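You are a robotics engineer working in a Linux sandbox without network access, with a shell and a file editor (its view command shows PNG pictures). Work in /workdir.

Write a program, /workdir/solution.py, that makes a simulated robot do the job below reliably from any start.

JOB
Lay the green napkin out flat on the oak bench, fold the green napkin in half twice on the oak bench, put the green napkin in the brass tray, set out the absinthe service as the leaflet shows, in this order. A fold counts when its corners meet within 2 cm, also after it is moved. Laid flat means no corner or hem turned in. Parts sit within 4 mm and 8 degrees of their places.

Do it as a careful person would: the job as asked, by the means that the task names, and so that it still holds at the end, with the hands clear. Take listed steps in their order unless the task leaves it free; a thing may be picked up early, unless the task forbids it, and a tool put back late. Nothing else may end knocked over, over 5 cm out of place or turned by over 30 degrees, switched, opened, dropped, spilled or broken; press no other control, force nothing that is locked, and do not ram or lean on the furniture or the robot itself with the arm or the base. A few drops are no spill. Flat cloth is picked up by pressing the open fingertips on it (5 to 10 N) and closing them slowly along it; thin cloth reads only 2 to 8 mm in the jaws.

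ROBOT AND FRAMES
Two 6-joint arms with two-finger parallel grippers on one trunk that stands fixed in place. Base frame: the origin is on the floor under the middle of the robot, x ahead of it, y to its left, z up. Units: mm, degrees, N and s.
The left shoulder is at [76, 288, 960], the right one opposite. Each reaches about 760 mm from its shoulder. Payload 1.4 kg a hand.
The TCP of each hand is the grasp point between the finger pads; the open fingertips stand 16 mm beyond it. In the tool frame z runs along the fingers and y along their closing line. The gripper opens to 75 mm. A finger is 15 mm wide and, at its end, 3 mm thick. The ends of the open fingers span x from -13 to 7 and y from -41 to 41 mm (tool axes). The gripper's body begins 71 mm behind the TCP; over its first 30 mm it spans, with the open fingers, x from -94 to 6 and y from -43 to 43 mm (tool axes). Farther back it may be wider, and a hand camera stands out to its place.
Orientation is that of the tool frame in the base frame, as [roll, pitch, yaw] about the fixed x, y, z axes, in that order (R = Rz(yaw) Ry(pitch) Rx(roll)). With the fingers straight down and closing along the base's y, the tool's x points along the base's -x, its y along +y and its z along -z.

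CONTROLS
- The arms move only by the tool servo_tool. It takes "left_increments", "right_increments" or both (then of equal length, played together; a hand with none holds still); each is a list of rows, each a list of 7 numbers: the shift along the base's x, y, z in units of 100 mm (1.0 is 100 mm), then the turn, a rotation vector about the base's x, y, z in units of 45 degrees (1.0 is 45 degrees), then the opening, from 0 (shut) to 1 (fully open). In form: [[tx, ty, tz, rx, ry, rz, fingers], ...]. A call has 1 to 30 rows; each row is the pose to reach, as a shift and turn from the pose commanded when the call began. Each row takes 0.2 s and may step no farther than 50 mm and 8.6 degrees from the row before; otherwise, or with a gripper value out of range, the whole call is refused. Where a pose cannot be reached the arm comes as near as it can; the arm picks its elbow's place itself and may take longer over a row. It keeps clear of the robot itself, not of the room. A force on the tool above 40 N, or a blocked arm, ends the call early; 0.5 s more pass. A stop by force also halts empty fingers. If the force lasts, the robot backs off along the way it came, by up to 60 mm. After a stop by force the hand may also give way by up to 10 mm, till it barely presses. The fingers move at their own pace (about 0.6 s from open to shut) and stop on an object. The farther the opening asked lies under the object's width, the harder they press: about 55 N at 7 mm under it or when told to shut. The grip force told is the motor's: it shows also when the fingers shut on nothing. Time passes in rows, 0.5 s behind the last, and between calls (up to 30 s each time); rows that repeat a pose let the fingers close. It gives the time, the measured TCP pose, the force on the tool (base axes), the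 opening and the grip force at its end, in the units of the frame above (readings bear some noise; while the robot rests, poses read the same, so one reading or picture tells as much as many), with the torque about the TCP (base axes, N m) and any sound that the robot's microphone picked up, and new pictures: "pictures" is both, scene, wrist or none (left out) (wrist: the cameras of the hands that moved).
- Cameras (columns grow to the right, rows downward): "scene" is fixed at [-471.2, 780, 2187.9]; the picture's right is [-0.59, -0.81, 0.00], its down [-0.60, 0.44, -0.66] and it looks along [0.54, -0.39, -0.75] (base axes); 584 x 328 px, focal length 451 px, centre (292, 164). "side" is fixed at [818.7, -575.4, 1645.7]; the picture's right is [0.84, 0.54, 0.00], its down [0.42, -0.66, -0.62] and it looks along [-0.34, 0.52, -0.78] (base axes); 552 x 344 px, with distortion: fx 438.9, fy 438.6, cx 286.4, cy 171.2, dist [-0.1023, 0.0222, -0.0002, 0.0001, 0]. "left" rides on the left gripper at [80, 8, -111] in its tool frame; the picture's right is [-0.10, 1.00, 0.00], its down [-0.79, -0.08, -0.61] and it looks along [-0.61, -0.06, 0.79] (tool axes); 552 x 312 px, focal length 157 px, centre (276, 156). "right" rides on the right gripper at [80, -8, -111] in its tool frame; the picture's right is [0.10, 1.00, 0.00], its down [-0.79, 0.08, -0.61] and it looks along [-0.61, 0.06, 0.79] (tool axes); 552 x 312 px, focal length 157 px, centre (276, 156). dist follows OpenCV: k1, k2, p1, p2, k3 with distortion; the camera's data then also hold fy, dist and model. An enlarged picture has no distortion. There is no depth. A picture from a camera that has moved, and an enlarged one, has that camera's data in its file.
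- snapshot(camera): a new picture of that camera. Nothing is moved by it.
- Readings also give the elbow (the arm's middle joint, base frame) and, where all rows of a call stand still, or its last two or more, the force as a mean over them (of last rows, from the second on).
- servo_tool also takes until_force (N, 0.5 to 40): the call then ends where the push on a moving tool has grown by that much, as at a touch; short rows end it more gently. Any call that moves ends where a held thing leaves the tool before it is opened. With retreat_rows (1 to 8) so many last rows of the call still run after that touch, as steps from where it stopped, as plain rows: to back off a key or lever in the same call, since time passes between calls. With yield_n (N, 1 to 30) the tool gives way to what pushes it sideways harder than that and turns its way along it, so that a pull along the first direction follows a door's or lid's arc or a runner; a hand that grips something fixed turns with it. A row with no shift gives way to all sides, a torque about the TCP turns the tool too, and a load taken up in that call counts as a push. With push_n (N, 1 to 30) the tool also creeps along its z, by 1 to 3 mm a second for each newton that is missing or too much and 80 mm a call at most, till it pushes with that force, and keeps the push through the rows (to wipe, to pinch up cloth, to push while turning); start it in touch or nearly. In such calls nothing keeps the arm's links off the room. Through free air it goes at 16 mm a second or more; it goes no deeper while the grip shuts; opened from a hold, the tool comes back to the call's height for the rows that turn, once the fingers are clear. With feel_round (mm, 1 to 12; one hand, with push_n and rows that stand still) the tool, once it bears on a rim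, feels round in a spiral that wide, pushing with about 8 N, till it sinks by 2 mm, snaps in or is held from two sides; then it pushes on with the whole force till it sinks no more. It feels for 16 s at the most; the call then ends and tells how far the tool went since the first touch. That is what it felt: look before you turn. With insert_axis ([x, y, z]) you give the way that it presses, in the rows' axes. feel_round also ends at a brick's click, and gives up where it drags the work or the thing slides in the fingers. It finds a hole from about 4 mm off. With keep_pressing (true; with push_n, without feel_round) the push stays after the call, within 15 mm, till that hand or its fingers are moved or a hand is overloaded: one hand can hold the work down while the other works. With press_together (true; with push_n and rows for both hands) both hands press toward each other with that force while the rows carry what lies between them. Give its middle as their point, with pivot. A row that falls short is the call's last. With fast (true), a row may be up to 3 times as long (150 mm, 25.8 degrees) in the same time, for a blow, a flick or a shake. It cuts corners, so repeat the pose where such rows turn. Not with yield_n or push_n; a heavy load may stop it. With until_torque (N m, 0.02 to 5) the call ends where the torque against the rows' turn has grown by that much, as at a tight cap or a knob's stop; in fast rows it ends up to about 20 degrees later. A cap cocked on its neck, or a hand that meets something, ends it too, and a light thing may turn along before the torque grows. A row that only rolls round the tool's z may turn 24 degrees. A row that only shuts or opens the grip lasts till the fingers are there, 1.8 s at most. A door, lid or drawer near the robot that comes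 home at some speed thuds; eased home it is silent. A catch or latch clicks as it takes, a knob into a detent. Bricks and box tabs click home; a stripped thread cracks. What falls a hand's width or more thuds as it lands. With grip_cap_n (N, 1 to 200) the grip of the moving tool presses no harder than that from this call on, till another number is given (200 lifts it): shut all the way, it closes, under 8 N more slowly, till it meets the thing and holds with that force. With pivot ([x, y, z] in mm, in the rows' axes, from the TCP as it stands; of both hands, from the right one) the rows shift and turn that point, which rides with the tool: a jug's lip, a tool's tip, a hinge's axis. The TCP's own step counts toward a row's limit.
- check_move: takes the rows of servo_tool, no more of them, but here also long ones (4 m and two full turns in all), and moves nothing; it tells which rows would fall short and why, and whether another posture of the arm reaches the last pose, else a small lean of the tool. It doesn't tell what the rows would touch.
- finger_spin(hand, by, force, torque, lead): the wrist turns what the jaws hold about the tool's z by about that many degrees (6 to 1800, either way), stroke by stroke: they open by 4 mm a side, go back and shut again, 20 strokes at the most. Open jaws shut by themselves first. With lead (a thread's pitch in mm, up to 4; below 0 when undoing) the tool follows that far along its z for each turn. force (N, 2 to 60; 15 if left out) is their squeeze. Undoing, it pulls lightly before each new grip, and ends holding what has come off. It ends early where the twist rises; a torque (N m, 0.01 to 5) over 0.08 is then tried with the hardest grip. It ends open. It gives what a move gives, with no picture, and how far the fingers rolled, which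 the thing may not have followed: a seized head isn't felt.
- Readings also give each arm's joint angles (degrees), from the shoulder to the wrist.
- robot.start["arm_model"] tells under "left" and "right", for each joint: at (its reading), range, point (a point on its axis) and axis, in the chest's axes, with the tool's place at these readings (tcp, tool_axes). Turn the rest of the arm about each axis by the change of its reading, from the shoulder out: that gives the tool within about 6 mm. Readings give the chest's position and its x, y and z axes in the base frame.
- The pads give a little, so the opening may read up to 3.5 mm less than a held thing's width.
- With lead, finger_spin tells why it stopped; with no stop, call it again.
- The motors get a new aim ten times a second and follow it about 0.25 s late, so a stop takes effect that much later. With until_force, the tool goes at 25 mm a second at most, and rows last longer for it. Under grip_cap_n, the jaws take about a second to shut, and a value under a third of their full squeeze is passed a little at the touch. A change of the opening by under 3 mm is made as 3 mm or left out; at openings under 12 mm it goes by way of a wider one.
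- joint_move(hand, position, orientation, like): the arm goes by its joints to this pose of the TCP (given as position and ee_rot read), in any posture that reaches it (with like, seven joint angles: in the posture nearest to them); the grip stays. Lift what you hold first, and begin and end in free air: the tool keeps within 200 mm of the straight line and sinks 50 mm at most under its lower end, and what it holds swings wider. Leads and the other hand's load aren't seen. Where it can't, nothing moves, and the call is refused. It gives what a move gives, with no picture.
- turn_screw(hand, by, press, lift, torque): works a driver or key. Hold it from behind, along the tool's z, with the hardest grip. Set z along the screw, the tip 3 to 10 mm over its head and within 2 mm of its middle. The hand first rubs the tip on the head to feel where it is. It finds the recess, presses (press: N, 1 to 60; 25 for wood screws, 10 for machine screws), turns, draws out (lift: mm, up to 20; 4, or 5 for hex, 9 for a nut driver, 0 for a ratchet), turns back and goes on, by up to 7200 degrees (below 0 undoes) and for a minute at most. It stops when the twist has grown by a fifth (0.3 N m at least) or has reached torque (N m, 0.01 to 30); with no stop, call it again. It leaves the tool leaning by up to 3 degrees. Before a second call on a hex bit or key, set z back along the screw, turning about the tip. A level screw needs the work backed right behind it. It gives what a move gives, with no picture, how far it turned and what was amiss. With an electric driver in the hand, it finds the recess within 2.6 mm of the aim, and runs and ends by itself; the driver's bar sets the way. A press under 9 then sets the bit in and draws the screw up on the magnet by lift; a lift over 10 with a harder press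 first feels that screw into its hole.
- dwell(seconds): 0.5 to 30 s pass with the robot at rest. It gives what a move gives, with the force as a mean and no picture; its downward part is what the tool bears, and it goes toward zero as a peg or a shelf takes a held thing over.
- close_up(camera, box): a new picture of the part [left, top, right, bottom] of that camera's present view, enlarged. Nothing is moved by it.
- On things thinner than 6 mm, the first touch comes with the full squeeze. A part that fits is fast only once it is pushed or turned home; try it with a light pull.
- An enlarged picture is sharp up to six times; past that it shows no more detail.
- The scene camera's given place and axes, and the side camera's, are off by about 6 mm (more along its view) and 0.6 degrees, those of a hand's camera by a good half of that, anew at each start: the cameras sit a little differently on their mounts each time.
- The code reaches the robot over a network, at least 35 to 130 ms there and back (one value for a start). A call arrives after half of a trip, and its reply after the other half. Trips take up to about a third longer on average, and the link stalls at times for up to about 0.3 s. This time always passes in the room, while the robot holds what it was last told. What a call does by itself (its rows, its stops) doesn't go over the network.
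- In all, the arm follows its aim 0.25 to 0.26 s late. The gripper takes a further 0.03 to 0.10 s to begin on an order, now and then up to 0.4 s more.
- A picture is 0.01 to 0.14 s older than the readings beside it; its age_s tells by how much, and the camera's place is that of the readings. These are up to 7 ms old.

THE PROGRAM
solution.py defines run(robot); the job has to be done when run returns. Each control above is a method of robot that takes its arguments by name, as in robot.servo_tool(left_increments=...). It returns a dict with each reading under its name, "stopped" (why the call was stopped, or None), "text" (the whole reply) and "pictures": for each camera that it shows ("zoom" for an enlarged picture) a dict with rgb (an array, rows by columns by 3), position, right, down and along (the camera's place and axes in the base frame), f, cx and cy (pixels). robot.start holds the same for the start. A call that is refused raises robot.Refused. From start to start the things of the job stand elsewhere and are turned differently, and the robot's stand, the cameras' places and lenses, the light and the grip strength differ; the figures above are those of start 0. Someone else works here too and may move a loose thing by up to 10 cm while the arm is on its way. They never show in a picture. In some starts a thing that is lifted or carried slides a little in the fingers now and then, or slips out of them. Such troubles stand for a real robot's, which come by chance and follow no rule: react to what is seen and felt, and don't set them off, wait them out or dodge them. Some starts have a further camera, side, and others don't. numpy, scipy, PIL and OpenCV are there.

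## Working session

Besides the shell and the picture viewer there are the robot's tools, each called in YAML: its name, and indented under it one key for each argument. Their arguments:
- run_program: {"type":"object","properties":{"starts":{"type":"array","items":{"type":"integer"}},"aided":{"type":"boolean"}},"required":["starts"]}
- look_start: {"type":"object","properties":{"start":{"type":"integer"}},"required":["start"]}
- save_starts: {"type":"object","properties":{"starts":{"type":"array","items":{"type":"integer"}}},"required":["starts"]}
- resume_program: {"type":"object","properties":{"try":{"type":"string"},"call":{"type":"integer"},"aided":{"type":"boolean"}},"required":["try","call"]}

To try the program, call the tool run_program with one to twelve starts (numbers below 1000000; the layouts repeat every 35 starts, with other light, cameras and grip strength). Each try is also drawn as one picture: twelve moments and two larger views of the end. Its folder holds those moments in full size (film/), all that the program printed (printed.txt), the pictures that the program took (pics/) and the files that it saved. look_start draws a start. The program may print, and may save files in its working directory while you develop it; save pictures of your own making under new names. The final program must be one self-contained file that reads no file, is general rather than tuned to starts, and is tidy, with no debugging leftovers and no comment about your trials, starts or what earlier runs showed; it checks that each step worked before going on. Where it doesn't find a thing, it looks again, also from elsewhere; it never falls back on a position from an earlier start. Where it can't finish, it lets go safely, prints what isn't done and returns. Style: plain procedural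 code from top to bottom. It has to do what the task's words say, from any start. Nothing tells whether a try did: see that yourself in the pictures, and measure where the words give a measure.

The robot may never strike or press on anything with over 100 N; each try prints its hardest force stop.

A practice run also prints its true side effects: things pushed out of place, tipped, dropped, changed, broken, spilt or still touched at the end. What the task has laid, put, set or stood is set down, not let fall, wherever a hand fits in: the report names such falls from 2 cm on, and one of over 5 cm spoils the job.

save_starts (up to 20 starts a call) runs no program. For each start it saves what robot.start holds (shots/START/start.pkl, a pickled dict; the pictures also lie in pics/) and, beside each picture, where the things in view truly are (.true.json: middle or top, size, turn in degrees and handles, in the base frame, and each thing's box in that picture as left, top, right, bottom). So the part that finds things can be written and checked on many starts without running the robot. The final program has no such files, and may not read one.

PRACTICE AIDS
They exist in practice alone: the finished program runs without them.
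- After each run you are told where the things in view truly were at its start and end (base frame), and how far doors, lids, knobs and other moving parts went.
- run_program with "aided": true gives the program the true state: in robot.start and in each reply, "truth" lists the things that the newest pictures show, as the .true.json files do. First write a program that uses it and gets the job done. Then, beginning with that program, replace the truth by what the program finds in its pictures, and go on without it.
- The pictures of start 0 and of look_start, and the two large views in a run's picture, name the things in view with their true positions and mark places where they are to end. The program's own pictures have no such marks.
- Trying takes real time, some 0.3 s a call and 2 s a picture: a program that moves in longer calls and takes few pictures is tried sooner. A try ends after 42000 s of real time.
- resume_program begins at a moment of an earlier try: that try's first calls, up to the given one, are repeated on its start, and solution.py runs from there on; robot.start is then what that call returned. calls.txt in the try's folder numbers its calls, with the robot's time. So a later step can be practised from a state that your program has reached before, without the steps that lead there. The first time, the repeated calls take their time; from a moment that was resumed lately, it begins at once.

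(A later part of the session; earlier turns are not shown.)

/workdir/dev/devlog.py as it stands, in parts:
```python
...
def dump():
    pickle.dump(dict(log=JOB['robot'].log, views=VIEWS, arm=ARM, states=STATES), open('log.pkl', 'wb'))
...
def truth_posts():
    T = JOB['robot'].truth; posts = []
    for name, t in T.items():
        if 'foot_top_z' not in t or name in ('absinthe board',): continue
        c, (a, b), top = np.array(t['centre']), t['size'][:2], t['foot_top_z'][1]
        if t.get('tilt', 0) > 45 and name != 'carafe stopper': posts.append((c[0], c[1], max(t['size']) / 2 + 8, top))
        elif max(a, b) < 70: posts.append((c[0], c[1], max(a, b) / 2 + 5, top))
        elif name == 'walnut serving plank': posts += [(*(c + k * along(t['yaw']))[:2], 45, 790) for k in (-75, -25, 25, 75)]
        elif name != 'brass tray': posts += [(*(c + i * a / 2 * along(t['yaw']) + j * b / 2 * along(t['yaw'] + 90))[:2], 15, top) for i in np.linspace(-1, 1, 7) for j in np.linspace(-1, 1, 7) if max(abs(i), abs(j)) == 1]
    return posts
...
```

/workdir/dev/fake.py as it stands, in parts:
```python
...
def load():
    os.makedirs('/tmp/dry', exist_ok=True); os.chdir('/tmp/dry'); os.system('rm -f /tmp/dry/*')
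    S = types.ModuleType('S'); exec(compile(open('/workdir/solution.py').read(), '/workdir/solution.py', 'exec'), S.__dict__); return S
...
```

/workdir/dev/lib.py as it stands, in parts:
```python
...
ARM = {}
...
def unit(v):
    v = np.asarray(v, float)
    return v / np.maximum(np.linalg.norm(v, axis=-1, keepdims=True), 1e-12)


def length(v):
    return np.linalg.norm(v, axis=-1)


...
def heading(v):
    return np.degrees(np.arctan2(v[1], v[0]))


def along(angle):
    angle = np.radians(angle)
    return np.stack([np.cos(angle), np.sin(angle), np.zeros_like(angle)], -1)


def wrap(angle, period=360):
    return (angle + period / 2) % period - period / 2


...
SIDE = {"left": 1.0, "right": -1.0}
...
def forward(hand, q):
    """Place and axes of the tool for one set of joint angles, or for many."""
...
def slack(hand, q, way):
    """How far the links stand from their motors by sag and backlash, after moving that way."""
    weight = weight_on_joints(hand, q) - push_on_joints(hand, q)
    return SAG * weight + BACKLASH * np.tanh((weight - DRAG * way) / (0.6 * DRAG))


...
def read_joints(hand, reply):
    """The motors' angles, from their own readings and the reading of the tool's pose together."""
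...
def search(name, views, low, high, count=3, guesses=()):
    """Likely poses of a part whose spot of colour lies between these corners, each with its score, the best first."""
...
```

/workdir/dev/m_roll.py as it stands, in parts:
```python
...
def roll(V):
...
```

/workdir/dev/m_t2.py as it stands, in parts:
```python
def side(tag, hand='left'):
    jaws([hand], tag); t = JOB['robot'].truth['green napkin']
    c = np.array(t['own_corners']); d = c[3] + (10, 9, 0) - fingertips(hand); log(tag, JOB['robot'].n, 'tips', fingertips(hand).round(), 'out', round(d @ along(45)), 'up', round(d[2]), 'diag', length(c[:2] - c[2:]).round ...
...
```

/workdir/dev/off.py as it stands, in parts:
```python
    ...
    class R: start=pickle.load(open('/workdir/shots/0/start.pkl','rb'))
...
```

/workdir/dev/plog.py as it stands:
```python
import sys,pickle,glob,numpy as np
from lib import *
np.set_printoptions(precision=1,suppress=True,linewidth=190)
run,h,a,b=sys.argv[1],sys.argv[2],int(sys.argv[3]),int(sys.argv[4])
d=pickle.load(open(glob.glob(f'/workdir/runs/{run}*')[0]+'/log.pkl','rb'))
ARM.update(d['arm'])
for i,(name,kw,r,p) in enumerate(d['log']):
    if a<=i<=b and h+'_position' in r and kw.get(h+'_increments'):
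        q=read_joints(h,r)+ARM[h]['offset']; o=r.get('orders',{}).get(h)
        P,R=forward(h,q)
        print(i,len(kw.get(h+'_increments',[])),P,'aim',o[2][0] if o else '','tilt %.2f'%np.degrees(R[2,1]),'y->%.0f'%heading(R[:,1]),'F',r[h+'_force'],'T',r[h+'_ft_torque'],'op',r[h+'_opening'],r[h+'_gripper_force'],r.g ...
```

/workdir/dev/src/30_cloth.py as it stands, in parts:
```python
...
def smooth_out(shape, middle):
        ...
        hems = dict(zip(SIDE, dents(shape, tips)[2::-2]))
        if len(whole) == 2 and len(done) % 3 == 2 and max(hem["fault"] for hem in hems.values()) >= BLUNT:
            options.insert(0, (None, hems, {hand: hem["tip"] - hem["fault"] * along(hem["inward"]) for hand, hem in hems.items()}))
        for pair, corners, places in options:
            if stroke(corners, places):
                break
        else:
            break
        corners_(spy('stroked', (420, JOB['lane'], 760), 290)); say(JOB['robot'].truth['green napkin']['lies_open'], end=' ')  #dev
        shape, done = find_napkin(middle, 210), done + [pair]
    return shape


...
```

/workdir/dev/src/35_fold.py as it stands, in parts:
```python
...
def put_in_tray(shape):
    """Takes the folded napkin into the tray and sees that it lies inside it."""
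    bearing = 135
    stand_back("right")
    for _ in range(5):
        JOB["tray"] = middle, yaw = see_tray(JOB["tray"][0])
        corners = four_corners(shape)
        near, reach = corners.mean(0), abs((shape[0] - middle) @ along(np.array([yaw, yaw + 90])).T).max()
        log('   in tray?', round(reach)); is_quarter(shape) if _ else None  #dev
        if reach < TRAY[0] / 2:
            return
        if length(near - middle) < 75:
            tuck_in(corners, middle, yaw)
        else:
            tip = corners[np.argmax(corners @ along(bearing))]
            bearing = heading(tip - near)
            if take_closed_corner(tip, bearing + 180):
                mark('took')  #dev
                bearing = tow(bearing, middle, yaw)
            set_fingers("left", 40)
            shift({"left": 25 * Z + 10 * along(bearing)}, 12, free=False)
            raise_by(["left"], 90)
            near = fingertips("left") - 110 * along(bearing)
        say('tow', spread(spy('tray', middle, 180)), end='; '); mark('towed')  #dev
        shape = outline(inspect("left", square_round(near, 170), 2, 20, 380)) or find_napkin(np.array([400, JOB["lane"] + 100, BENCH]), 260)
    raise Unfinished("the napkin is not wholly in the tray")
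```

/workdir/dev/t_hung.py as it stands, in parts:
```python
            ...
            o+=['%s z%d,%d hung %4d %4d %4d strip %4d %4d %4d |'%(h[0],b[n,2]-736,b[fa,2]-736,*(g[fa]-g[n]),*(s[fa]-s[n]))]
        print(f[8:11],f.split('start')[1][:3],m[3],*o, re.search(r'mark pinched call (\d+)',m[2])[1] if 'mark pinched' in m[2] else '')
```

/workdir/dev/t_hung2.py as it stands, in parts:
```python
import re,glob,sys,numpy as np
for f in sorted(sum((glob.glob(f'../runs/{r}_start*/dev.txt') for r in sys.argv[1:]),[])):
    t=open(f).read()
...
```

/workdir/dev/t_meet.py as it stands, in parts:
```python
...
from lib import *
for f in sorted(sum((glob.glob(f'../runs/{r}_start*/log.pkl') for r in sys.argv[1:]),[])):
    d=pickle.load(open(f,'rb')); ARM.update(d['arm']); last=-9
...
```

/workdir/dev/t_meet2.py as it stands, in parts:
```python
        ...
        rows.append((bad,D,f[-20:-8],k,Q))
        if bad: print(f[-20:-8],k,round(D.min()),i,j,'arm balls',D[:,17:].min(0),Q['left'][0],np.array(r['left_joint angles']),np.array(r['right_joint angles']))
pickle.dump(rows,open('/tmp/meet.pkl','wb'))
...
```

View /workdir/view/z.png

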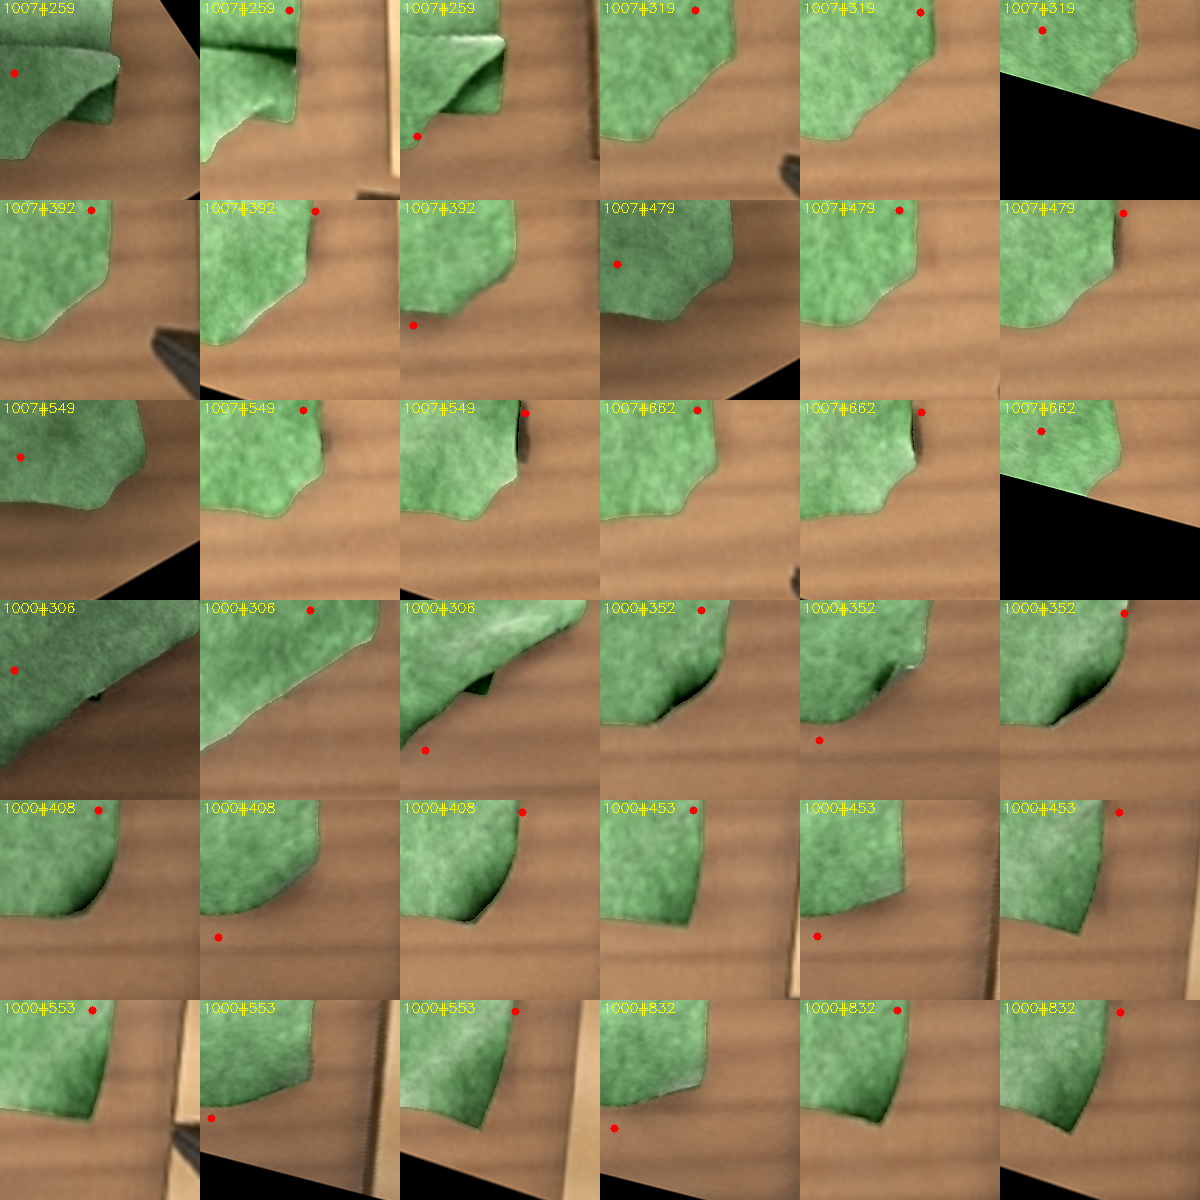

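```bash
cd /workdir/dev; cat > t_tail.py <<'E'
import sys,glob,pickle,re,numpy as np
from lib import *
for d in sorted(sum((glob.glob(f'/workdir/runs/{a}_*') for a in sys.argv[1:]),[])):
    T=open(d+'/dev.txt').read().split('\n'); L=pickle.load(open(d+'/log.pkl','rb')); ARM.update(L['arm'])
    for i,l in enumerate(T):
        if not l.startswith('swept'): continue
        def get(l):
            n=int(re.search(r'#(\d+)',l)[1]); c=np.array(eval(l[l.index('[['):l.index(']]')+2]),float); r=L['log'][n-1][2]
            k=n
            while 'left_joint angles' not in L['log'][k][2]: k-=1
            r=L['log'][k][2]; f={}
            for h in SIDE: q=read_joints(h,r); p,R=forward(h,q+ARM[h]['offset']+slack(h,q,0*q)); f[h]=p+R@[-2,0,16]
            return c,f
        ct,ft=get([x for x in T[:i] if x.startswith('taut')][-1]); cs,fs=get(l); cf,_=get([x for x in T[i:] if x.startswith('free')][0])
        lk=[x for x in T[i:] if 'lacks' in x][:3]; s=''
        for h in SIDE:
            k=length(ct-ft[h]).argmin(); out=unit(np.array([np.sign(fs[h][0]-450),SIDE[h],0]))
            s+=f" {h[0]} hang {ft[h][2]-ct[k,2]:3.0f} out {(cs[k]-fs[h])@out:4.0f} z{cs[k,2]-736:3.0f} fz{fs[h][2]-735:3.0f} then {(cf[k]-cs[k])@out:4.0f} z{cf[k,2]-736:3.0f} |"
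        print(d[-12:-9],d[-3:],s,[x.split('] [')[2].replace(', ',',') for x in lk])
E
python3 t_tail.py 109; python3 t_tail.py 102 2>&1 | cut -c1-110; python3 off.py 113_start1001 113_start1002 113_start1005 113_start1006 > /tmp/a1 & python3 off.py 113_start1008 113_start1011 113_start1019 113_start1030 >/tmp/a2; wait; cat /tmp/a1 /tmp/a2 | grep -v agree | sed 's/ short.*dent [0-9]*//; s/sharp .1,1,1,1. miss .0,0,0,0.//; s/lacks //' | tr '\n' ';' | sed 's/113_/\n/g'
```

```text
109 420  l hang  14 out    6 z  0 fz 13 then   58 z  0 | r hang   9 out   13 z 20 fz 17 then   51 z  0 | ['27,0,0,0', '19,0,0,0', '0,0,0,0']
109 420  l hang  31 out  -68 z  6 fz 24 then   25 z  6 | r hang  29 out  -33 z  6 fz 20 then   17 z  6 | ['16,0,20,0']
109 421  l hang   4 out    8 z  6 fz 15 then   65 z  0 | r hang  43 out   47 z  0 fz 14 then   63 z  0 | ['0,0,0,0', '0,0,0,0', '0,0,0,0']
109 421  l hang  16 out   24 z  0 fz 15 then   55 z  0 | r hang  63 out   51 z  3 fz 16 then   55 z  0 | ['0,0,22,0']
109 422  l hang  29 out   31 z 11 fz  6 then   75 z  0 | r hang  32 out   22 z  0 fz 14 then   30 z  1 | ['0,0,0,16', '0,0,9,0', '0,0,0,0']
109 422  l hang  22 out   30 z  0 fz 12 then   65 z  7 | r hang  36 out   30 z  0 fz 15 then   30 z  0 | ['0,0,14,0', '0,0,12,0', '0,0,46,0']
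109 425  l hang  31 out   22 z  0 fz 14 then   57 z  0 | r hang  48 out   47 z  0 fz 14 then   54 z  0 | ['0,0,0,0', '0,0,0,0', '0,0,0,0']
109 425  l hang  97 out  -41 z -1 fz 15 then   -4 z -1 | r hang  70 out   22 z  2 fz 18 then    1 z  0 | ['0,0,0,41', '18,0,0,22']
109 426  l hang   6 out   17 z  2 fz 13 then   66 z  2 | r hang  32 out   15 z  0 fz 15 then   62 z  3 | ['0,0,0,0', '0,0,0,0', '0,0,0,0']
109 427  l hang  26 out    9 z  0 fz 14 then   52 z  0 | r hang  50 out   52 z  3 fz 16 then   69 z  2 | ['0,0,0,0', '0,0,0,0', '0,0,0,0']
109 427  l hang   4 out    8 z 12 fz 13 then   64 z  0 | r hang 112 out   22 z  0 fz 18 then   98 z  0 | ['0,26,0,0']
109 432  l hang   4 out    5 z  9 fz 14 then   69 z  0 | r hang  20 out   36 z 13 fz 16 then   39 z  0 | ['0,0,0,0', '0,0,0,0', '0,0,0,0']
109 432  l hang   2 out   40 z 25 fz 16 then  103 z  4 | r hang  72 out  -32 z  0 fz 18 then   -8 z  1 | ['0,15,0,0']
109 436  l hang  26 out   15 z  0 fz 13 then   47 z  0 | r hang  36 out   40 z  0 fz 15 then   31 z  0 | ['0,0,35,0', '0,0,0,0', '0,0,0,0']
109 442  l hang  35 out   29 z  0 fz 14 then   66 z  0 | r hang  40 out   18 z  0 fz 16 then   42 z  0 | ['0,0,0,0', '0,0,0,0', '0,0,0,0']
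109 442  l hang  12 out   30 z  3 fz 15 then   63 z  1 | r hang  14 out   17 z  5 fz 13 then   42 z  0 | ['0,36,0,0']
109 445  l hang   8 out    1 z -1 fz  9 then   69 z  2 | r hang  34 out   22 z  0 fz 11 then   45 z  0 | ['0,0,0,0', '0,0,0,0', '0,0,0,0']
109 449  l hang   4 out    1 z  3 fz  6 then   33 z 16 | r hang  31 out  -21 z  0 fz 14 then    1 z  0 | ['0,0,0,19', '41,0,0,0', '0,0,0,0']
109 449  l hang  24 out   31 z  0 fz 15 then   66 z  0 | r hang 104 out -125 z  6 fz 14 then  -33 z  3 | ['17,0,0,0', '0,9,0,0']
109 449  l hang  24 out   31 z  2 fz 13 then   57 z  9 | r hang  55 out   17 z  0 fz 17 then   41 z  0 | ['0,9,0,0']
109 450  l hang  10 out   30 z  3 fz 13 then   30 z  0 | r hang  36 out   27 z  0 fz 15 then   69 z  0 | ['0,0,0,0', '0,0,0,0', '0,0,0,0']
109 450  l hang  37 out   52 z  0 fz 15 then   57 z 13 | r hang 153 out  -57 z -1 fz 17 then   -4 z  0 | ['0,10,0,0', '0,0,0,0', '0,0,0,0']
109 450  l hang  21 out   19 z  1 fz 15 then   52 z  0 | r hang  33 out   24 z  6 fz 14 then   56 z  8 | ['0,0,0,0', '0,0,0,0', '0,0,0,0']
102 396  l hang  27 out   43 z  3 fz 15 then   49 z  0 | r hang  27 out    8 z  0 fz 15 then   55 z  0 | ['21.
102 396  l hang  35 out   26 z  0 fz 15 then   66 z  3 | r hang   6 out   -1 z  8 fz 15 then   66 z  7 | ['19.
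102 396  l hang  37 out   28 z  0 fz 15 then   59 z  3 | r hang  30 out   21 z  0 fz 16 then   59 z  3 | ['14.
102 397  l hang  28 out   38 z  0 fz 13 then   30 z  0 | r hang  39 out   43 z  0 fz 13 then   55 z  0 | ['49.
102 397  l hang  35 out   36 z  0 fz 14 then   57 z  0 | r hang  34 out   44 z  0 fz 12 then   47 z  0 | [' 4.
102 397  l hang  23 out    5 z  0 fz 15 then   75 z  0 | r hang  30 out   37 z  0 fz 15 then   61 z  1 | ['27.
102 397  l hang  26 out   -4 z  3 fz 15 then   27 z  0 | r hang  30 out   22 z 11 fz 19 then   45 z  2 | ['32.
102 397  l hang   5 out    5 z 11 fz 14 then   66 z  0 | r hang  29 out   35 z  8 fz 16 then   66 z  0 | ['24.
102 398  l hang   6 out    2 z  6 fz 13 then   29 z  0 | r hang  20 out   27 z  8 fz 15 then   59 z  0 | [' 9.
102 399  l hang  24 out   28 z  4 fz 13 then   62 z 28 | r hang 109 out   33 z  0 fz 19 then   -9 z  0 | ['111
102 399  l hang  86 out   12 z  0 fz 13 then    1 z  0 | r hang  36 out   26 z  0 fz 16 then   74 z  0 | [' 46
102 401  l hang   6 out   -8 z  6 fz 13 then   65 z  0 | r hang  53 out   40 z  0 fz 13 then   57 z  0 | ['11.
102 402  l hang  35 out   19 z  0 fz 13 then   64 z  0 | r hang  30 out   31 z  1 fz 15 then   66 z  7 | [' 6.
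102 403  l hang  26 out    5 z  0 fz 14 then   56 z  0 | r hang  38 out   47 z  0 fz 15 then   42 z  0 | ['17.
102 403  l hang  25 out   15 z  0 fz 11 then   45 z  0 | r hang  31 out   -0 z  0 fz 17 then   30 z  0 | [' 42
102 403  l hang  20 out    8 z -1 fz 12 then   25 z  0 | r hang  43 out   58 z 17 fz 20 then   54 z  2 | ['49.
102 403  l hang  45 out   33 z  0 fz 11 then   60 z  1 | r hang  35 out   42 z  1 fz 18 then   25 z  0 | ['34.
102 404  l hang  20 out   19 z  1 fz 13 then   63 z 11 | r hang  28 out   30 z  0 fz 13 then   24 z  0 | ['36.
102 404  l hang  23 out   32 z 13 fz 12 then   34 z 17 | r hang  31 out    7 z  6 fz 14 then   60 z  0 | [' 17
102 404  l hang  26 out    4 z  6 fz 12 then   64 z  0 | r hang  44 out   -3 z  0 fz 19 then   -6 z  0 | [' 53
102 408  l hang  29 out   17 z 10 fz 15 then   55 z  3 | r hang  26 out   36 z  9 fz 14 then   47 z  0 | ['21.
102 412  l hang   3 out   -4 z  7 fz 14 then   84 z  0 | r hang  30 out    8 z  0 fz 16 then   76 z 17 | [' 6.
102 412  l hang   2 out   -5 z  5 fz 13 then   21 z  0 | r hang  29 out   32 z 14 fz 16 then   58 z  8 | ['18.
102 412  l hang  39 out   27 z  0 fz 14 then   50 z  0 | r hang  15 out   30 z 14 fz 19 then   60 z  5 | ['37.
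102 417  l hang  17 out   33 z  0 fz 14 then   71 z  0 | r hang  41 out    1 z  0 fz 14 then   81 z  2 | ['32.
102 419  l hang  33 out   -6 z -1 fz 13 then   61 z  0 | r hang  32 out    8 z  0 fz 15 then   94 z  0 | ['10.

start1001;#306 0.99 [1,3]  FLAT;#500 0.17 ;
start1002;#152 0.13 ;#235 0.82 [72,27] sharp [0,1,1,1] miss [8,0,0,0] ;#266 0.90 [54,6]  ;#299 0.99 [-3,3]  FLAT;#358 0.92 [24,25]  ;#389 0.97 [13,1]  FLAT;#421 0.99 [0,1]  FLAT;#576 0.18 ;
start1005;#190 0.13 ;#303 0.80 [71,39] sharp [0,1,0,1] miss [12,0,17,0] ;#332 0.91 [61,2]  ;#361 0.92 [31,23] sharp [1,1,0,1] miss [0,0,10,0] ;#391 0.92 [44,3] sharp [1,1,0,1] miss [0,0,10,0] ;#436 0.91 [-3,43]  ;#468 0.95 [14,3]  ;#502 0.98 [-2,9]  ;#534 0.98 [1,5]  ;#568 0.98 [0,6]  ;#601 0.98 [0,5]  ;#635 0.99 [-2,6]  ;#686 0.93 [26,19]  ;#720 0.99 [8,8] sharp [1,1,0,1] miss [0,0,0,0] ;#755 0.99 [13,3] sharp [1,1,0,1] miss [0,0,0,0] FLAT;#791 1.00 [8,3] sharp [1,1,0,1] miss [0,0,0,0] ;#864 0.95 [19,13]  ;#898 0.99 [0,7]  ;#931 1.00 [2,4]  FLAT;#965 1.00 [0,4]  FLAT;#1092 0.24 ;
start1006;#184 0.14 ;#270 0.90 [26,31]  ;#303 0.95 [24,7]  ;#336 0.99 [-2,1]  FLAT;#477 0.23 ;
start1008;#138 0.14 ;#223 0.84 [55,36]  ;#252 0.97 [3,16]  ;#281 0.97 [13,6]  FLAT;#311 0.99 [2,6]  FLAT;#430 0.25 ;
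start1011;#240 0.79 [73,44]  ;#272 0.98 [0,7]  FLAT;#302 0.97 [4,4]  FLAT;#460 0.25 ;
start1019;#150 0.13 ;#268 0.83 [55,38]  ;#302 0.97 [4,18] sharp [1,1,0,1] miss [0,0,15,0] ;#341 0.98 [9,0]  FLAT;#374 0.99 [4,4] sharp [1,1,0,1] miss [0,0,12,0] ;#435 0.93 [20,17]  ;#466 0.98 [7,7] sharp [1,1,0,1] miss [0,0,19,0] ;#504 0.98 [10,3] sharp [1,1,0,1] miss [0,0,18,0] ;#564 0.93 [30,16]  ;#595 0.98 [7,8] sharp [1,1,0,1] miss [0,0,24,0] ;#632 0.98 [8,5] sharp [1,1,0,1] miss [0,0,22,0] ;#692 0.91 [31,20]  ;#723 0.99 [6,6] sharp [1,1,0,1] miss [0,0,23,0] ;#759 0.98 [9,5] sharp [1,1,0,1] miss [0,0,21,0] ;#818 0.92 [24,17]  ;#846 0.78 [32,107]  ;
start1030;#386 0.13 ;#527 0.28 ;#590 0.20 ;#709 0.85 [31,42] sharp [1,1,0,1] miss [0,0,48,0] ;#742 0.89 [44,2] sharp [1,1,0,1] miss [0,0,50,0] ;#777 0.92 [17,24] sharp [1,1,0,1] miss [0,0,27,0] ;#815 0.93 [26,7] sharp [1,1,0,1] miss [0,0,39,0] ;#865 0.92 [3,34]  ;#903 0.95 [17,4]  FLAT;#942 0.97 [2,8]  FLAT;#979 0.97 [8,5]  FLAT;#1017 0.97 [2,7]  FLAT;#1137 0.25 ;
```

```bash
cd /workdir/dev; cat > t_tow.py <<'E'
import sys,glob,pickle,re,numpy as np
from lib import *
for d in sorted(sum((glob.glob(f'/workdir/runs/{a}_*') for a in sys.argv[1:]),[])):
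    if not os.path.exists(d+'/log.pkl') if (os:=__import__('os')) else 0: continue
    T=open(d+'/dev.txt').read().split('\n'); L=pickle.load(open(d+'/log.pkl','rb')); s=''
    for i,l in enumerate(T):
        if re.match(r'(quarter|tray|rolling) #',l):
            n=int(re.search(r'#(\d+)',l)[1]); c=np.array(eval(l[l.index('[['):l.index(']]')+2]),float)
            m=[t for t in L['log'][n][2].get('truth',[]) if t['name']=='green napkin']
            if l[0]=='r': top=np.argsort(-c[:,0]-c[:,1])[:2]; bot=[k for k in range(4) if k not in top]; continue
            if not m or 'top' not in dir(): continue
            r=unit((c.mean(0)-m[0]['centre'])*[1,1,0]); e=c[top].mean(0)-c[bot].mean(0)
            s+=f" {l[0]}: short {e@np.cross(Z,r):.0f} out {e@r:.0f} max {cdist(c,c).max():.0f};"
        if 'mark took' in l: n=int(re.search(r'call (\d+)',l)[1]); s+=f" took {L['states'][n][1]['left']['opening']}/{L['states'][n][1]['left'].get('thickness')}"
        if 'in tray?' in l: s+=' ['+l.split()[-1]+']'
    if s: print(d[-12:-9],d[-3:],s)
E
python3 t_tow.py 100 101 102 109; cd ../runs; for a in 1001:380:500 1003:999:1085 1011:330:462 1002:480:580; do IFS=: read s a b <<< $a; echo; echo -n "$s: "; ls 113_start$s/pics | grep png | awk -F_ -v a=$a -v b=$b '$1+0>a && $1+0<=b{print $1+0}' | sort -n | tr '\n' ' '; done
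```

```text
100 350  q: short 2 out 1 max 4; [510] t: short 2 out 2 max 4; [510] took 2.3/None t: short 0 out 1 max 11; [128] t: short -0 out 2 max 13; [112]
100 351  q: short 4 out 3 max 10; [513] took 2.1/None t: short 6 out 3 max 9; [113]
100 352  q: short 7 out -3 max 11; [527] took 1.8/None t: short 6 out -4 max 9; [117]
100 353  q: short 6 out -8 max 24; [560] t: short 6 out -8 max 25; [555] took 1.6/None t: short 3 out 4 max 16; [143] t: short 5 out 3 max 10; [129] t: short 5 out 4 max 10; [101]
100 356  q: short 3 out 2 max 6; [516] took 1.7/None t: short 1 out 3 max 4; [129] t: short 2 out 4 max 5; [108]
100 357  q: short 6 out -2 max 8; [510] took 2.2/None t: short 6 out -0 max 7; [110]
100 359  q: short 5 out -2 max 7; [543] took 2.2/None t: short 5 out -0 max 6; [115]
100 365  q: short 4 out 3 max 8; [530] took 2.0/None t: short 3 out 2 max 6; [121]
101 370  q: short 2 out 0 max 5;
101 371  q: short 4 out -6 max 25;
101 373  q: short 5 out 5 max 10;
101 375  q: short 2 out -1 max 12;
101 377  q: short 7 out 2 max 11;
101 378  q: short 1 out 1 max 6;
101 381  q: short 4 out 3 max 7;
102 396  q: short -0 out -3 max 6; [521] t: short -0 out -4 max 6; [529] t: short -1 out -4 max 7; [528] t: short -0 out -4 max 7; [525] took 2.0/2.4 t: short -5 out -9 max 12; [101]
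102 398  q: short -0 out -1 max 5; [495] took 2.2/2.9 t: short -1 out -1 max 5; [106]
102 401  q: short -1 out -2 max 5; [515] took 2.0/2.0 t: short -1 out -2 max 5; [110]
102 402  q: short -6 out -1 max 8; [505] took 2.1/2.9 t: short -6 out 0 max 7; [125]
102 408  q: short 3 out -3 max 7; [471] took 2.5/2.5 t: short 3 out -2 max 6; [120]
102 412  q: short -7 out -2 max 12; [540] took 2.1/2.8 t: short -5 out -2 max 8; [127] t: short -8 out -2 max 13; [108]
102 417  q: short 22 out 1 max 54; [580] took 1.8/1.8 t: short 21 out 2 max 54; [129] t: short 21 out 3 max 53; [121]
102 419  q: short -5 out -3 max 8; [534] took 2.1/2.7 t: short -3 out -1 max 4; [125]
109 420  q: short 9 out 2 max 17;
109 421  q: short -8 out -0 max 9;
109 422  q: short -7 out -4 max 12;
109 425  q: short -1 out -4 max 5;
109 426  q: short 11 out 2 max 19;
109 427  q: short -4 out 9 max 23;
109 432  q: short -1 out -2 max 4;
109 436  q: short 4 out -3 max 6;
109 442  q: short 20 out -0 max 45;
109 445  q: short -6 out 4 max 10;
109 449  q: short 5 out -7 max 17;
109 450  q: short 11 out 2 max 15;

1001: 384 386 402 405 407 409 425 427 430 432 450 453 455 457 465 468 470 472 478 480 487 489 494 496 498 500 
1003: 1015 1017 1019 1021 1039 1041 1043 1045 1050 1052 1060 1062 1069 1071 1076 1078 1080 1082 1085 
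1011: 340 346 352 357 366 368 372 375 379 381 400 402 404 406 414 416 418 421 426 428 435 437 446 449 454 456 458 460 
1002: 489 491 495 498 501 505 524 526 529 531 539 541 544 547 553 556 563 565 570 572 574 576 
```

```bash
cd /workdir/dev; cat > t_roll.py <<'E'
import sys,glob,pickle,re,os,numpy as np
from lib import *
for d in sorted(sum((glob.glob(f'/workdir/runs/{a}_*') for a in sys.argv[1:]),[])):
    T=open(d+'/dev.txt').read().split('\n'); L=pickle.load(open(d+'/log.pkl','rb')); s=''; ARM.update(L['arm'])
    for i,l in enumerate(T):
        if 'mark strip' in l: A=L['states'][int(re.search(r'call (\d+)',l)[1])][1]; mid=(A['left']['aim'][0]+A['right']['aim'][0])/2; s+='\n  ' if s else ''
        if l.startswith('   tips'):
            u,w=(np.array([*map(float,x.split()),0]) for x in re.findall(r'\[([^\]]*)\]',l)); r=unit(((u+w)/2-mid)*[1,1,0]); s+=f" seen {(u-w)@np.cross(Z,r):.0f},{(u-w)@r:.0f}"
        if re.match(r'(quarter|rolling) #',l):
            n=int(re.search(r'#(\d+)',l)[1]); c=np.array(eval(l[l.index('[['):l.index(']]')+2]),float)
            if l[0]=='r': top=np.argsort(-c[:,0]-c[:,1])[:2]; bot=[k for k in range(4) if k not in top]
            r=unit((c.mean(0)-mid)*[1,1,0]); e=c[top].mean(0)-c[bot].mean(0)
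            s+=f" true {e@np.cross(Z,r):.0f},{e@r:.0f} b{heading(c[bot].mean(0)-mid):.1f}"
        if re.match(r'roll(ed)? #',l):
            p=np.array([*map(float,re.search(r'p=\[([^\]]*)\]',l)[1].split())]); s+=f" h{heading(p-mid):.1f},{length((p-mid)[:2]):.0f},{p[2]-751:.0f} |"
    if s: print(d[-3:],s)
E
python3 t_roll.py 102 109
```

```text
396  seen 73,5 h-73.7,177,28 | true 67,5 b-45.7 seen 45,1 h-82.4,172,26 | true 36,1 b-45.7 h-92.4,172,18 | true -0,-3 b-46.0
398  seen 64,3 h-77.1,173,28 | true 55,1 b-46.5 seen 38,-4 h-84.0,171,24 | true 25,-3 b-46.5 h-91.8,174,20 | true -0,-1 b-48.7
401  seen 66,8 h-75.4,178,27 | true 61,8 b-46.3 seen 46,0 h-82.2,167,20 | true 38,1 b-46.3 h-92.1,169,16 | true -1,-2 b-46.3
402  seen 67,0 h-76.6,175,29 | true 61,-2 b-49.0 seen 41,-1 h-83.0,175,25 | true 34,-2 b-49.0 h-92.5,176,19 | true -6,-1 b-49.1
408  seen 58,1 h-76.6,176,29 | true 52,2 b-45.3 seen 36,4 h-81.2,178,25 | true 28,4 b-45.3 h-89.2,171,17 | true 2,-3 b-45.4
412  seen 71,-4 h-76.6,177,28 | true 64,-5 b-47.3 seen 34,-1 h-84.7,182,23 | true 26,-1 b-47.3 h-92.2,181,19 | true -8,-2 b-47.4
417  seen 99,2 h-74.4,177,28 | true 71,2 b-44.2 seen 40,1 h-88.4,176,24 | true 22,-0 b-45.6 h-96.6,178,18 | true 22,1 b-50.1
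419  seen 74,-1 h-74.8,176,28 | true 68,-2 b-46.8 seen 39,-2 h-83.1,176,24 | true 33,-3 b-46.8 h-91.7,176,18 | true -5,-3 b-46.8
420  seen 66,-6 h-79.9,177,26 | true 60,-0 b-50.8 seen 26,-2 h-86.6,183,23 | true 20,4 b-50.8 h-91.9,184,18 | true 9,1 b-52.6
421  seen 67,2 h-76.6,177,28 | true 61,2 b-47.0 seen 42,-4 h-83.6,174,22 | true 35,-3 b-47.0 h-93.1,179,16 | true -8,0 b-47.0
422  seen 71,4 h-74.8,178,30 | true 63,3 b-45.4 seen 45,-3 h-82.7,172,21 | true 37,-4 b-45.5 h-92.4,175,16 | true -7,-4 b-45.6
425  seen 67,1 h-76.1,172,28 | true 62,-1 b-47.9 seen 45,2 h-82.6,173,24 | true 39,-1 b-47.9 h-92.6,174,19 | true -1,-3 b-47.9
426  seen 68,-6 h-77.7,175,26 | true 65,-1 b-47.1 seen 33,-1 h-85.0,182,24 | true 28,4 b-47.2 h-92.6,182,16 | true 11,1 b-50.6
427  seen 81,2 h-73.6,175,27 | true 75,9 b-49.4 seen 37,1 h-84.0,175,21 | true 31,9 b-49.4 h-91.8,175,16 | true -3,10 b-49.4
432  seen 62,2 h-75.9,178,29 | true 57,-1 b-48.2 seen 38,-0 h-82.1,179,24 | true 33,-2 b-48.3 h-90.4,179,17 | true -1,-2 b-48.3
436  seen 61,8 h-75.6,182,28 | true 53,9 b-45.3 seen 42,-0 h-80.9,170,25 | true 34,1 b-45.3 h-89.8,170,18 | true 4,-3 b-45.3
442  seen 81,7 h-76.3,182,29 | true 54,9 b-43.2 seen 46,-2 h-86.2,171,24 | true 21,-1 b-43.6 h-95.6,171,18 | true 20,-0 b-48.4
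445  seen 55,1 h-76.6,175,28 | true 47,2 b-43.9 seen 37,2 h-80.9,176,23 | true 30,2 b-43.9 h-88.7,179,18 | true -6,4 b-43.9
449  seen 81,11 h-75.3,174,30 | true 71,10 b-43.4 seen 42,1 h-85.6,162,26 | true 32,-2 b-43.5 h-95.5,161,14 | true 5,-7 b-44.4
450  seen 49,3 h-75.8,174,28 | true 43,4 b-43.0 seen 37,4 h-79.1,171,24 | true 28,4 b-43.0 h-86.9,171,20 | true 11,1 b-43.0
```

```bash
cd /workdir/dev; cat > t_land.py <<'E'
import sys,glob,pickle,re,os,numpy as np
from lib import *
for d in sorted(sum((glob.glob(f'/workdir/runs/{a}_*') for a in sys.argv[1:]),[])):
    try: T=open(d+'/dev.txt').read().split('\n'); L=pickle.load(open(d+'/log.pkl','rb'))
    except Exception: continue
    s=''; go=0
    for i,l in enumerate(T):
        if l.startswith('   tow'): go=1; arr=float(l.split()[1]); end=l[l.rindex('['):]; start=l[l.index('[['):][:16]
        if re.match(r'tray #',l) and go:
            go=0; n=int(re.search(r'#(\d+)',l)[1]); c=np.array(eval(l[l.index('[['):l.index(']]')+2]),float); tr={}
            for e in L['log'][:n+1]: tr.update({t['name']:t for t in e[2].get('truth',[])})
            m=np.array(tr['green napkin']['centre']); t=tr['brass tray']; a=arr+wrap(t['yaw']+45-arr,90); u=along(np.array([a,a+90]))
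            print(d[-12:-9],d[-3:],f"arr {a:.0f} centre {((m-t['centre'])@u.T).round()} open corner {((c.mean(0)-t['centre'])@u.T).round()} turned {wrap(heading(m-c.mean(0))-a):.0f}",start,end)
E
python3 t_land.py 087 088 100 102; grep -n "TRAY" src/22_scene*; python3 - <<'E'
import json,glob
for f in glob.glob('/workdir/shots/0/pics/*side.true.json'):
    for t in json.load(open(f))['things']:
        if 'tray' in t['name'] or 'napkin' in t['name']: print(t)
E
grep -n "tray\b\|took\|ruck\|snap" ../runs/102_start396/dev.txt | tail -22; ls ../runs/102_start396/s0[89]*.png ../runs/102_start396/s1*.png | tr '\n' ' ' | sed 's#../runs/102_start396/##g'
```

```text
087 246 arr 134 centre [-4. 11.] open corner [-128.   28.] turned -8 [[332.0, 112.0], [338.0, 527.0]]
087 250 arr 132 centre [5. 8.] open corner [-118.   21.] turned -6 [[329.0, 105.0], [320.0, 549.0]]
087 253 arr 140 centre [ 1. 10.] open corner [-124.   32.] turned -10 [[317.0, 94.0],  [332.0, 531.0]]
087 261 arr 132 centre [ -2. -11.] open corner [-126.  -17.] turned 3 [[331.0, 109.0], [340.0, 535.0]]
087 263 arr 141 centre [ 0. 14.] open corner [-125.   32.] turned -8 [[335.0, 118.0], [311.0, 539.0]]
087 275 arr 69 centre [ -1. -19.] open corner [-126.  -30.] turned 5 [[327.0, 27.0],  [401.0, 502.0]]
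088 280 arr 131 centre [ 0. -6.] open corner [-123.   -8.] turned 1 [[334.0, 109.0], [365.0, 537.0]]
088 286 arr 80 centre [ -5. -23.] open corner [-131.  -37.] turned 6 [[325.0, 100.0], [407.0, 579.0]]
088 287 arr 131 centre [  3. -17.] open corner [-123.  -27.] turned 4 [[329.0, 152.0], [272.0, 578.0]]
088 292 arr 73 centre [ -5. -27.] open corner [-127.  -43.] turned 8 [[325.0, 97.0],  [404.0, 586.0]]
088 293 arr 109 centre [ 2. -8.] open corner [-124.   -9.] turned 1 [[325.0, 11.0],  [298.0, 482.0]]
088 303 arr 92 centre [16. -7.] open corner [-110.    6.] turned -6 [[322.0, 94.0],  [418.0, 600.0]]
088 305 arr 104 centre [  2. -26.] open corner [-123.  -43.] turned 8 [[330.0, 44.0],  [435.0, 531.0]]
088 308 arr 139 centre [2. 3.] open corner [-122.   16.] turned -6 [[332.0, 91.0],  [285.0, 542.0]]
100 350 arr 131 centre [ 3. 19.] open corner [-118.   47.] turned -13 [[332.0, 119.0], [362.0, 536.0]]
100 351 arr 135 centre [-3. 10.] open corner [-128.   23.] turned -6 [[327.0, 110.0], [338.0, 525.0]]
100 352 arr 119 centre [ -8. -15.] open corner [-134.  -24.] turned 4 [[326.0, 114.0], [375.0, 564.0]]
100 353 arr 151 centre [-4. 33.] open corner [-111.   71.] turned -19 [[323.0, 90.0],  [325.0, 526.0]]
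100 356 arr 80 centre [ -5. -24.] open corner [-130.  -37.] turned 6 [[322.0, 97.0],  [407.0, 579.0]]
100 357 arr 130 centre [ 6. -1.] open corner [-120.    6.] turned -3 [[329.0, 173.0], [270.0, 594.0]]
100 359 arr 125 centre [ -2. -15.] open corner [-127.  -28.] turned 6 [[326.0, 163.0], [348.0, 610.0]]
100 365 arr 126 centre [ -5. -15.] open corner [-130.  -36.] turned 10 [[328.0, -2.0],  [299.0, 441.0]]
102 396 arr 114 centre [-3. -1.] open corner [-128.   -3.] turned 1 [[330.0, 106.0], [361.0, 561.0]]
102 398 arr 109 centre [  2. -10.] open corner [-124.  -12.] turned 1 [[328.0, 11.0],  [299.0, 484.0]]
102 401 arr 132 centre [-8.  5.] open corner [-135.   15.] turned -5 [[325.0, 116.0], [339.0, 532.0]]
102 402 arr 82 centre [  1. -27.] open corner [-122.  -46.] turned 9 [[328.0, 115.0], [393.0, 596.0]]
102 408 arr 94 centre [  5. -20.] open corner [-121.  -36.] turned 7 [[328.0, 110.0], [411.0, 589.0]]
102 412 arr 120 centre [ -1. -26.] open corner [-123.  -44.] turned 8 [[328.0, 114.0], [361.0, 569.0]]
102 417 arr 147 centre [-1. 18.] open corner [-122.   41.] turned -11 [[328.0, 180.0], [248.0, 615.0]]
102 419 arr 111 centre [ -2. -26.] open corner [-124.  -42.] turned 8 [[323.0, 108.0], [381.0, 574.0]]
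3:TRAY = (250.0, 250.0)
4:TRAY_RIM, BOARD_TOP, PLANK_TOP = 757.0, 744.0, 760.0
56:    return pin_rectangle(views, lambda t: ramp(t[..., 2], -0.25, -0.55), TRAY, TRAY_RIM, (100, 0), (720, 850), range(0, 90, 4))
{'name': 'green napkin', 'centre': [499.0, 104.0, 758.0], 'corners': [[466.0, 238.0, 746.0], [427.0, 36.0, 747.0], [541.0, 16.0, 765.0], [537.0, 234.0, 747.0]], 'top_z': 806.0, 'own_corners': [[436.0, 115.0, 736.0], [488.0, -4.0, 736.0], [492.0, 109.0, 806.0], [510.0, 226.0, 736.0]], 'lies_open': 0.18, 'box': [289, 127, 362, 191]}
{'name': 'linen tray', 'top': [439.0, 413.0, 739.0], 'size': [236.0, 236.0], 'yaw': -93.0}
{'name': 'brass tray', 'centre': [439.0, 413.0, 746.0], 'size': [250.0, 250.0, 22.0], 'yaw': -93.0, 'tilt': 0, 'foot_top_z': [735.0, 757.0], 'box': [304, 54, 410, 129]}
23:   tray [399. 323. 757.] 73.0 0.54
25:   tray [410. 461. 757.] 67.0 0.59
27:   tray [405. 467. 757.] 69.5 0.59
182:   tray [402. 465. 757.] 68.0 0.64
183:   in tray? 521
184:tray #792 [[496, -58, 741], [497, -62, 736], [498, -61, 736], [493, -60, 739]] 0.26 748.0
186:   tray [405. 467. 757.] 70.0 0.54
187:   in tray? 529
189:tray #815 [[494, -56, 741], [496, -61, 736], [497, -59, 736], [492, -59, 739]] 0.26 747.0
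191:   tray [405. 467. 757.] 70.0 0.55
192:   in tray? 528
194:tray #838 [[493, -55, 741], [494, -60, 736], [495, -58, 736], [490, -58, 739]] 0.26 747.0
196:   tray [405. 467. 757.] 70.0 0.55
197:   in tray? 525
199:== mark took call 857 t=2008.6 real 3310
201:tray #863 [[456, 357, 745], [463, 348, 740], [462, 348, 741], [453, 352, 743]] 0.27 755.0
203:   tray [403. 466. 757.] 68.0 0.63
204:   in tray? 101
207:   tray [402. 465. 757.] 68.0 0.64
209:   tray [387. 342. 757.] 62.0 0.6
211:   tray [393. 335. 757.] 61.5 0.64
212:== mark return_tray call 901 t=2122.4 real 3461
s0815.png s0838.png s0863.png s0902.png s0927.png s0929.png s0963.png s0965.png s0998.png s1000.png s1030.png s1032.png s1062.png s1063.png s1098.png s1104.png s1132.png s1134.png s1146.png 
```

```bash
cd /workdir/dev; cat > t_land2.py <<'E'
import sys,glob,pickle,re,os,numpy as np
from lib import *
from scipy.optimize import least_squares
D=[]
for d in sorted(sum((glob.glob(f'/workdir/runs/{a}_*') for a in sys.argv[1:]),[])):
    try: T=open(d+'/dev.txt').read().split('\n'); L=pickle.load(open(d+'/log.pkl','rb'))
    except Exception: continue
    go=0
    for i,l in enumerate(T):
        if l.startswith('   tow'): go=1; arr=float(l.split()[1]); P=np.array(eval(l[l.index('[['):])); b0=float(l[l.index('[')+1:].split()[0])
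        if re.match(r'tray #',l) and go:
            go=0; n=int(re.search(r'#(\d+)',l)[1]); c=np.array(eval(l[l.index('[['):l.index(']]')+2]),float); tr={}
            for e in L['log'][:n+1]: tr.update({t['name']:t for t in e[2].get('truth',[])})
            m=np.array(tr['green napkin']['centre']); t=tr['brass tray']; a=arr+wrap(t['yaw']+45-arr,90); u=along(np.array([a,a+90]))
            s=np.linspace(0,1,25)[:,None]; P=np.c_[P,0*P[:,0]]; path=(1-s)**2*P[0]+2*s*(1-s)*(2*P[3]-(P[0]+P[6])/2)+s**2*P[6]
            D.append((d[-3:],arr,b0,path,(m-t['centre'])@u.T,wrap(heading(m-c.mean(0))-a)))
def res(x,show=False):
    out=[]
    for n,arr,b0,path,cen,tn in D:
        b=b0
        for st in np.diff(path,axis=0): b+=np.degrees(np.sin(np.radians(heading(st)-b))*length(st)/x[0])
        b+=x[3]; lead=heading(path[-1]-path[-3]); c=(path[-1]-x[1]*along(lead)-x[2]*along(b)-(path[-1]-103*along(arr)))@along(np.array([arr,arr+90])).T+[0,x[4]]
        out+=[*(c-cen),2*(b-arr-tn)]
        if show: print(n,round(arr),'lead',round(lead-arr),cen.round(),round(tn),'res',np.round(out[-3:]))
    return out
r=least_squares(res,[125,10,95,0,0],loss='soft_l1',f_scale=5); print(r.x,np.std(np.reshape(r.fun,(-1,3)),0)); res(r.x,True); pickle.dump(D,open('land.pkl','wb'))
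E
python3 t_land2.py 087 088 100 102; python3 plog.py 102_start396 left 780 790; python3 plog.py 102_start396 left 848 857
```

```text
[138.5521891   -6.19612262 109.17286946   5.80149161  -9.43302156] [4.88778422 8.16519327 8.50346235]
246 134 lead -305 [-4. 11.] -8 res [ 2. -5.  6.]
250 132 lead -305 [5. 8.] -6 res [ -7. -14.  13.]
253 140 lead -309 [ 1. 10.] -10 res [-1.  5. -1.]
261 132 lead -305 [ -2. -11.] 3 res [ -1.  12. -12.]
263 142 lead -307 [ 0. 14.] -8 res [-1. -1. -2.]
275 66 lead -12 [ -1. -19.] 5 res [ 2. -7.  5.]
280 131 lead -305 [ 0. -6.] 1 res [ -3.   9. -10.]
286 80 lead -1 [ -5. -23.] 6 res [6. 1. 1.]
287 133 lead 41 [  3. -17.] 4 res [-4.  7. -4.]
292 74 lead -7 [ -5. -27.] 8 res [ 6.  5. -3.]
293 109 lead 10 [ 2. -8.] 1 res [-1. -9.  8.]
303 92 lead 6 [16. -7.] -6 res [-15. -12.  21.]
305 102 lead 15 [  2. -26.] 8 res [-2. 11. -8.]
308 138 lead -305 [2. 3.] -6 res [-5. -8. 12.]
350 132 lead -305 [ 3. 19.] -13 res [ -5. -11.  14.]
351 136 lead -305 [-3. 10.] -6 res [ 1. -0. -3.]
352 118 lead 34 [ -8. -15.] 4 res [ 7.  3. -3.]
353 150 lead -317 [-4. 33.] -19 res [ 8. -4.  2.]
356 80 lead -1 [ -5. -24.] 6 res [6. 2. 1.]
357 132 lead 37 [ 6. -1.] -3 res [-7. -9. 11.]
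359 126 lead 47 [ -2. -15.] 6 res [-0.  6. -8.]
365 126 lead 31 [ -5. -15.] 10 res [  4.   3. -13.]
396 115 lead 24 [-3. -1.] 1 res [  2. -12.   5.]
398 109 lead 10 [  2. -10.] 1 res [-2. -7.  7.]
401 133 lead -305 [-8.  5.] -5 res [ 6.  1. -1.]
402 83 lead 0 [  1. -27.] 9 res [-0.  5. -4.]
408 93 lead 8 [  5. -20.] 7 res [-4.  1. -3.]
412 120 lead 33 [ -1. -26.] 8 res [  0.  14. -11.]
417 148 lead -305 [-1. 18.] -11 res [ -1. -12.  10.]
419 112 lead 22 [ -2. -26.] 8 res [ 2. 12. -8.]
780 8 [316.  114.  757.8] aim [313.4 113.6 756. ] tilt -4.16 y->135 F [0.0, 0.1, 1.4] T [-0.03, 0.04, 0.0] op 43.6 0.1 
781 6 [315.4 113.6 754.2] aim [313.4 113.6 753. ] tilt -4.44 y->136 F [0.3, 0.4, 4.9] T [-0.01, -0.1, -0.01] op 43.6 0.0 
782 9 [324.6 103.9 755.3] aim [313.4 113.6 753. ] tilt -3.36 y->135 F [-2.1, 0.7, 6.3] T [-0.01, -0.02, -0.01] op 14.0 0.4 
783 6 [324.7 102.2 757.6] aim [323.7 103.4 755. ] tilt -4.10 y->135 F [1.6, 1.1, 0.8] T [0.03, -0.02, -0.03] op 14.0 0.1 
784 6 [325.1 103.  758.1] aim [323.7 103.4 757. ] tilt -4.08 y->135 F [2.0, -0.4, 0.0] T [-0.02, 0.04, -0.02] op 14.0 0.0 
785 4 [326.3 102.4 758.5] aim [323.7 103.4 757. ] tilt -4.52 y->136 F [2.0, -0.1, 1.3] T [0.03, 0.01, -0.06] op 0.0 33.7 
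786 4 [326.3 102.4 758.5] aim [323.7 103.4 757. ] tilt -4.52 y->136 F [1.1, 0.7, 0.8] T [0.0, 0.0, -0.05] op 0.0 33.3 
787 4 [326.3 102.4 758.5] aim [323.7 103.4 757. ] tilt -4.52 y->136 F [2.4, -0.5, 0.1] T [0.0, -0.01, -0.01] op 0.0 33.2 
788 6 [325.  101.3 766.7] aim [323.7 103.4 765. ] tilt -4.16 y->135 F [0.5, 0.1, -0.1] T [0.0, -0.03, 0.04] op 0.0 33.6 
789 4 [324.7 100.8 767.2] aim [323.7 103.4 765. ] tilt -4.27 y->135 F [-0.4, 0.7, -1.4] T [0.03, -0.04, 0.02] op 40.0 0.0 
790 8 [318.  113.2 790.3] aim [316.6 110.4 790. ] tilt -3.67 y->136 F [1.4, -1.1, -1.2] T [-0.01, -0.01, 0.02] op 40.0 0.0 
848 7 [322.3 115.  769.3] aim [319.9 117.1 768. ] tilt -4.42 y->133 F [0.6, 0.4, 0.8] T [0.03, 0.03, -0.05] op 44.0 0.0 
849 8 [323.6 116.2 758.4] aim [319.9 117.1 756. ] tilt -4.67 y->133 F [-0.6, -0.2, 1.0] T [0.05, 0.06, -0.03] op 44.0 0.0 
850 6 [321.3 117.4 753.8] aim [319.9 117.1 753. ] tilt -3.98 y->133 F [0.7, 0.3, 6.8] T [0.11, 0.13, -0.05] op 44.0 0.2 
851 9 [328.5 108.3 754.6] aim [319.9 117.1 753. ] tilt -3.75 y->133 F [-1.2, 2.2, 3.8] T [0.02, -0.07, -0.02] op 13.6 0.4 
852 6 [331.9 105.7 757.2] aim [329.7 106.5 755. ] tilt -4.21 y->133 F [0.0, 1.0, -0.5] T [0.01, 0.04, -0.01] op 13.6 0.6 
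853 6 [330.1 105.9 758.8] aim [329.7 106.5 757. ] tilt -4.18 y->133 F [1.7, -0.6, -1.6] T [0.03, -0.02, 0.01] op 13.6 0.4 
854 4 [329.8 105.2 759.6] aim [329.7 106.5 757. ] tilt -4.27 y->133 F [1.2, -0.7, 0.3] T [0.02, -0.02, 0.01] op 2.8 9.5 
855 4 [329.7 105.3 759.6] aim [329.7 106.5 757. ] tilt -4.26 y->133 F [1.4, -0.3, 0.3] T [0.02, -0.05, 0.04] op 2.4 16.3 
856 4 [329.7 105.3 759.6] aim [329.7 106.5 757. ] tilt -4.26 y->133 F [1.5, -1.1, -1.3] T [-0.02, -0.07, 0.0] op 2.0 60.1 
857 6 [332.4 104.9 766. ] aim [329.7 106.5 765. ] tilt -4.44 y->133 F [0.4, -0.6, -1.6] T [-0.05, -0.01, -0.06] op 2.0 59.7 
```

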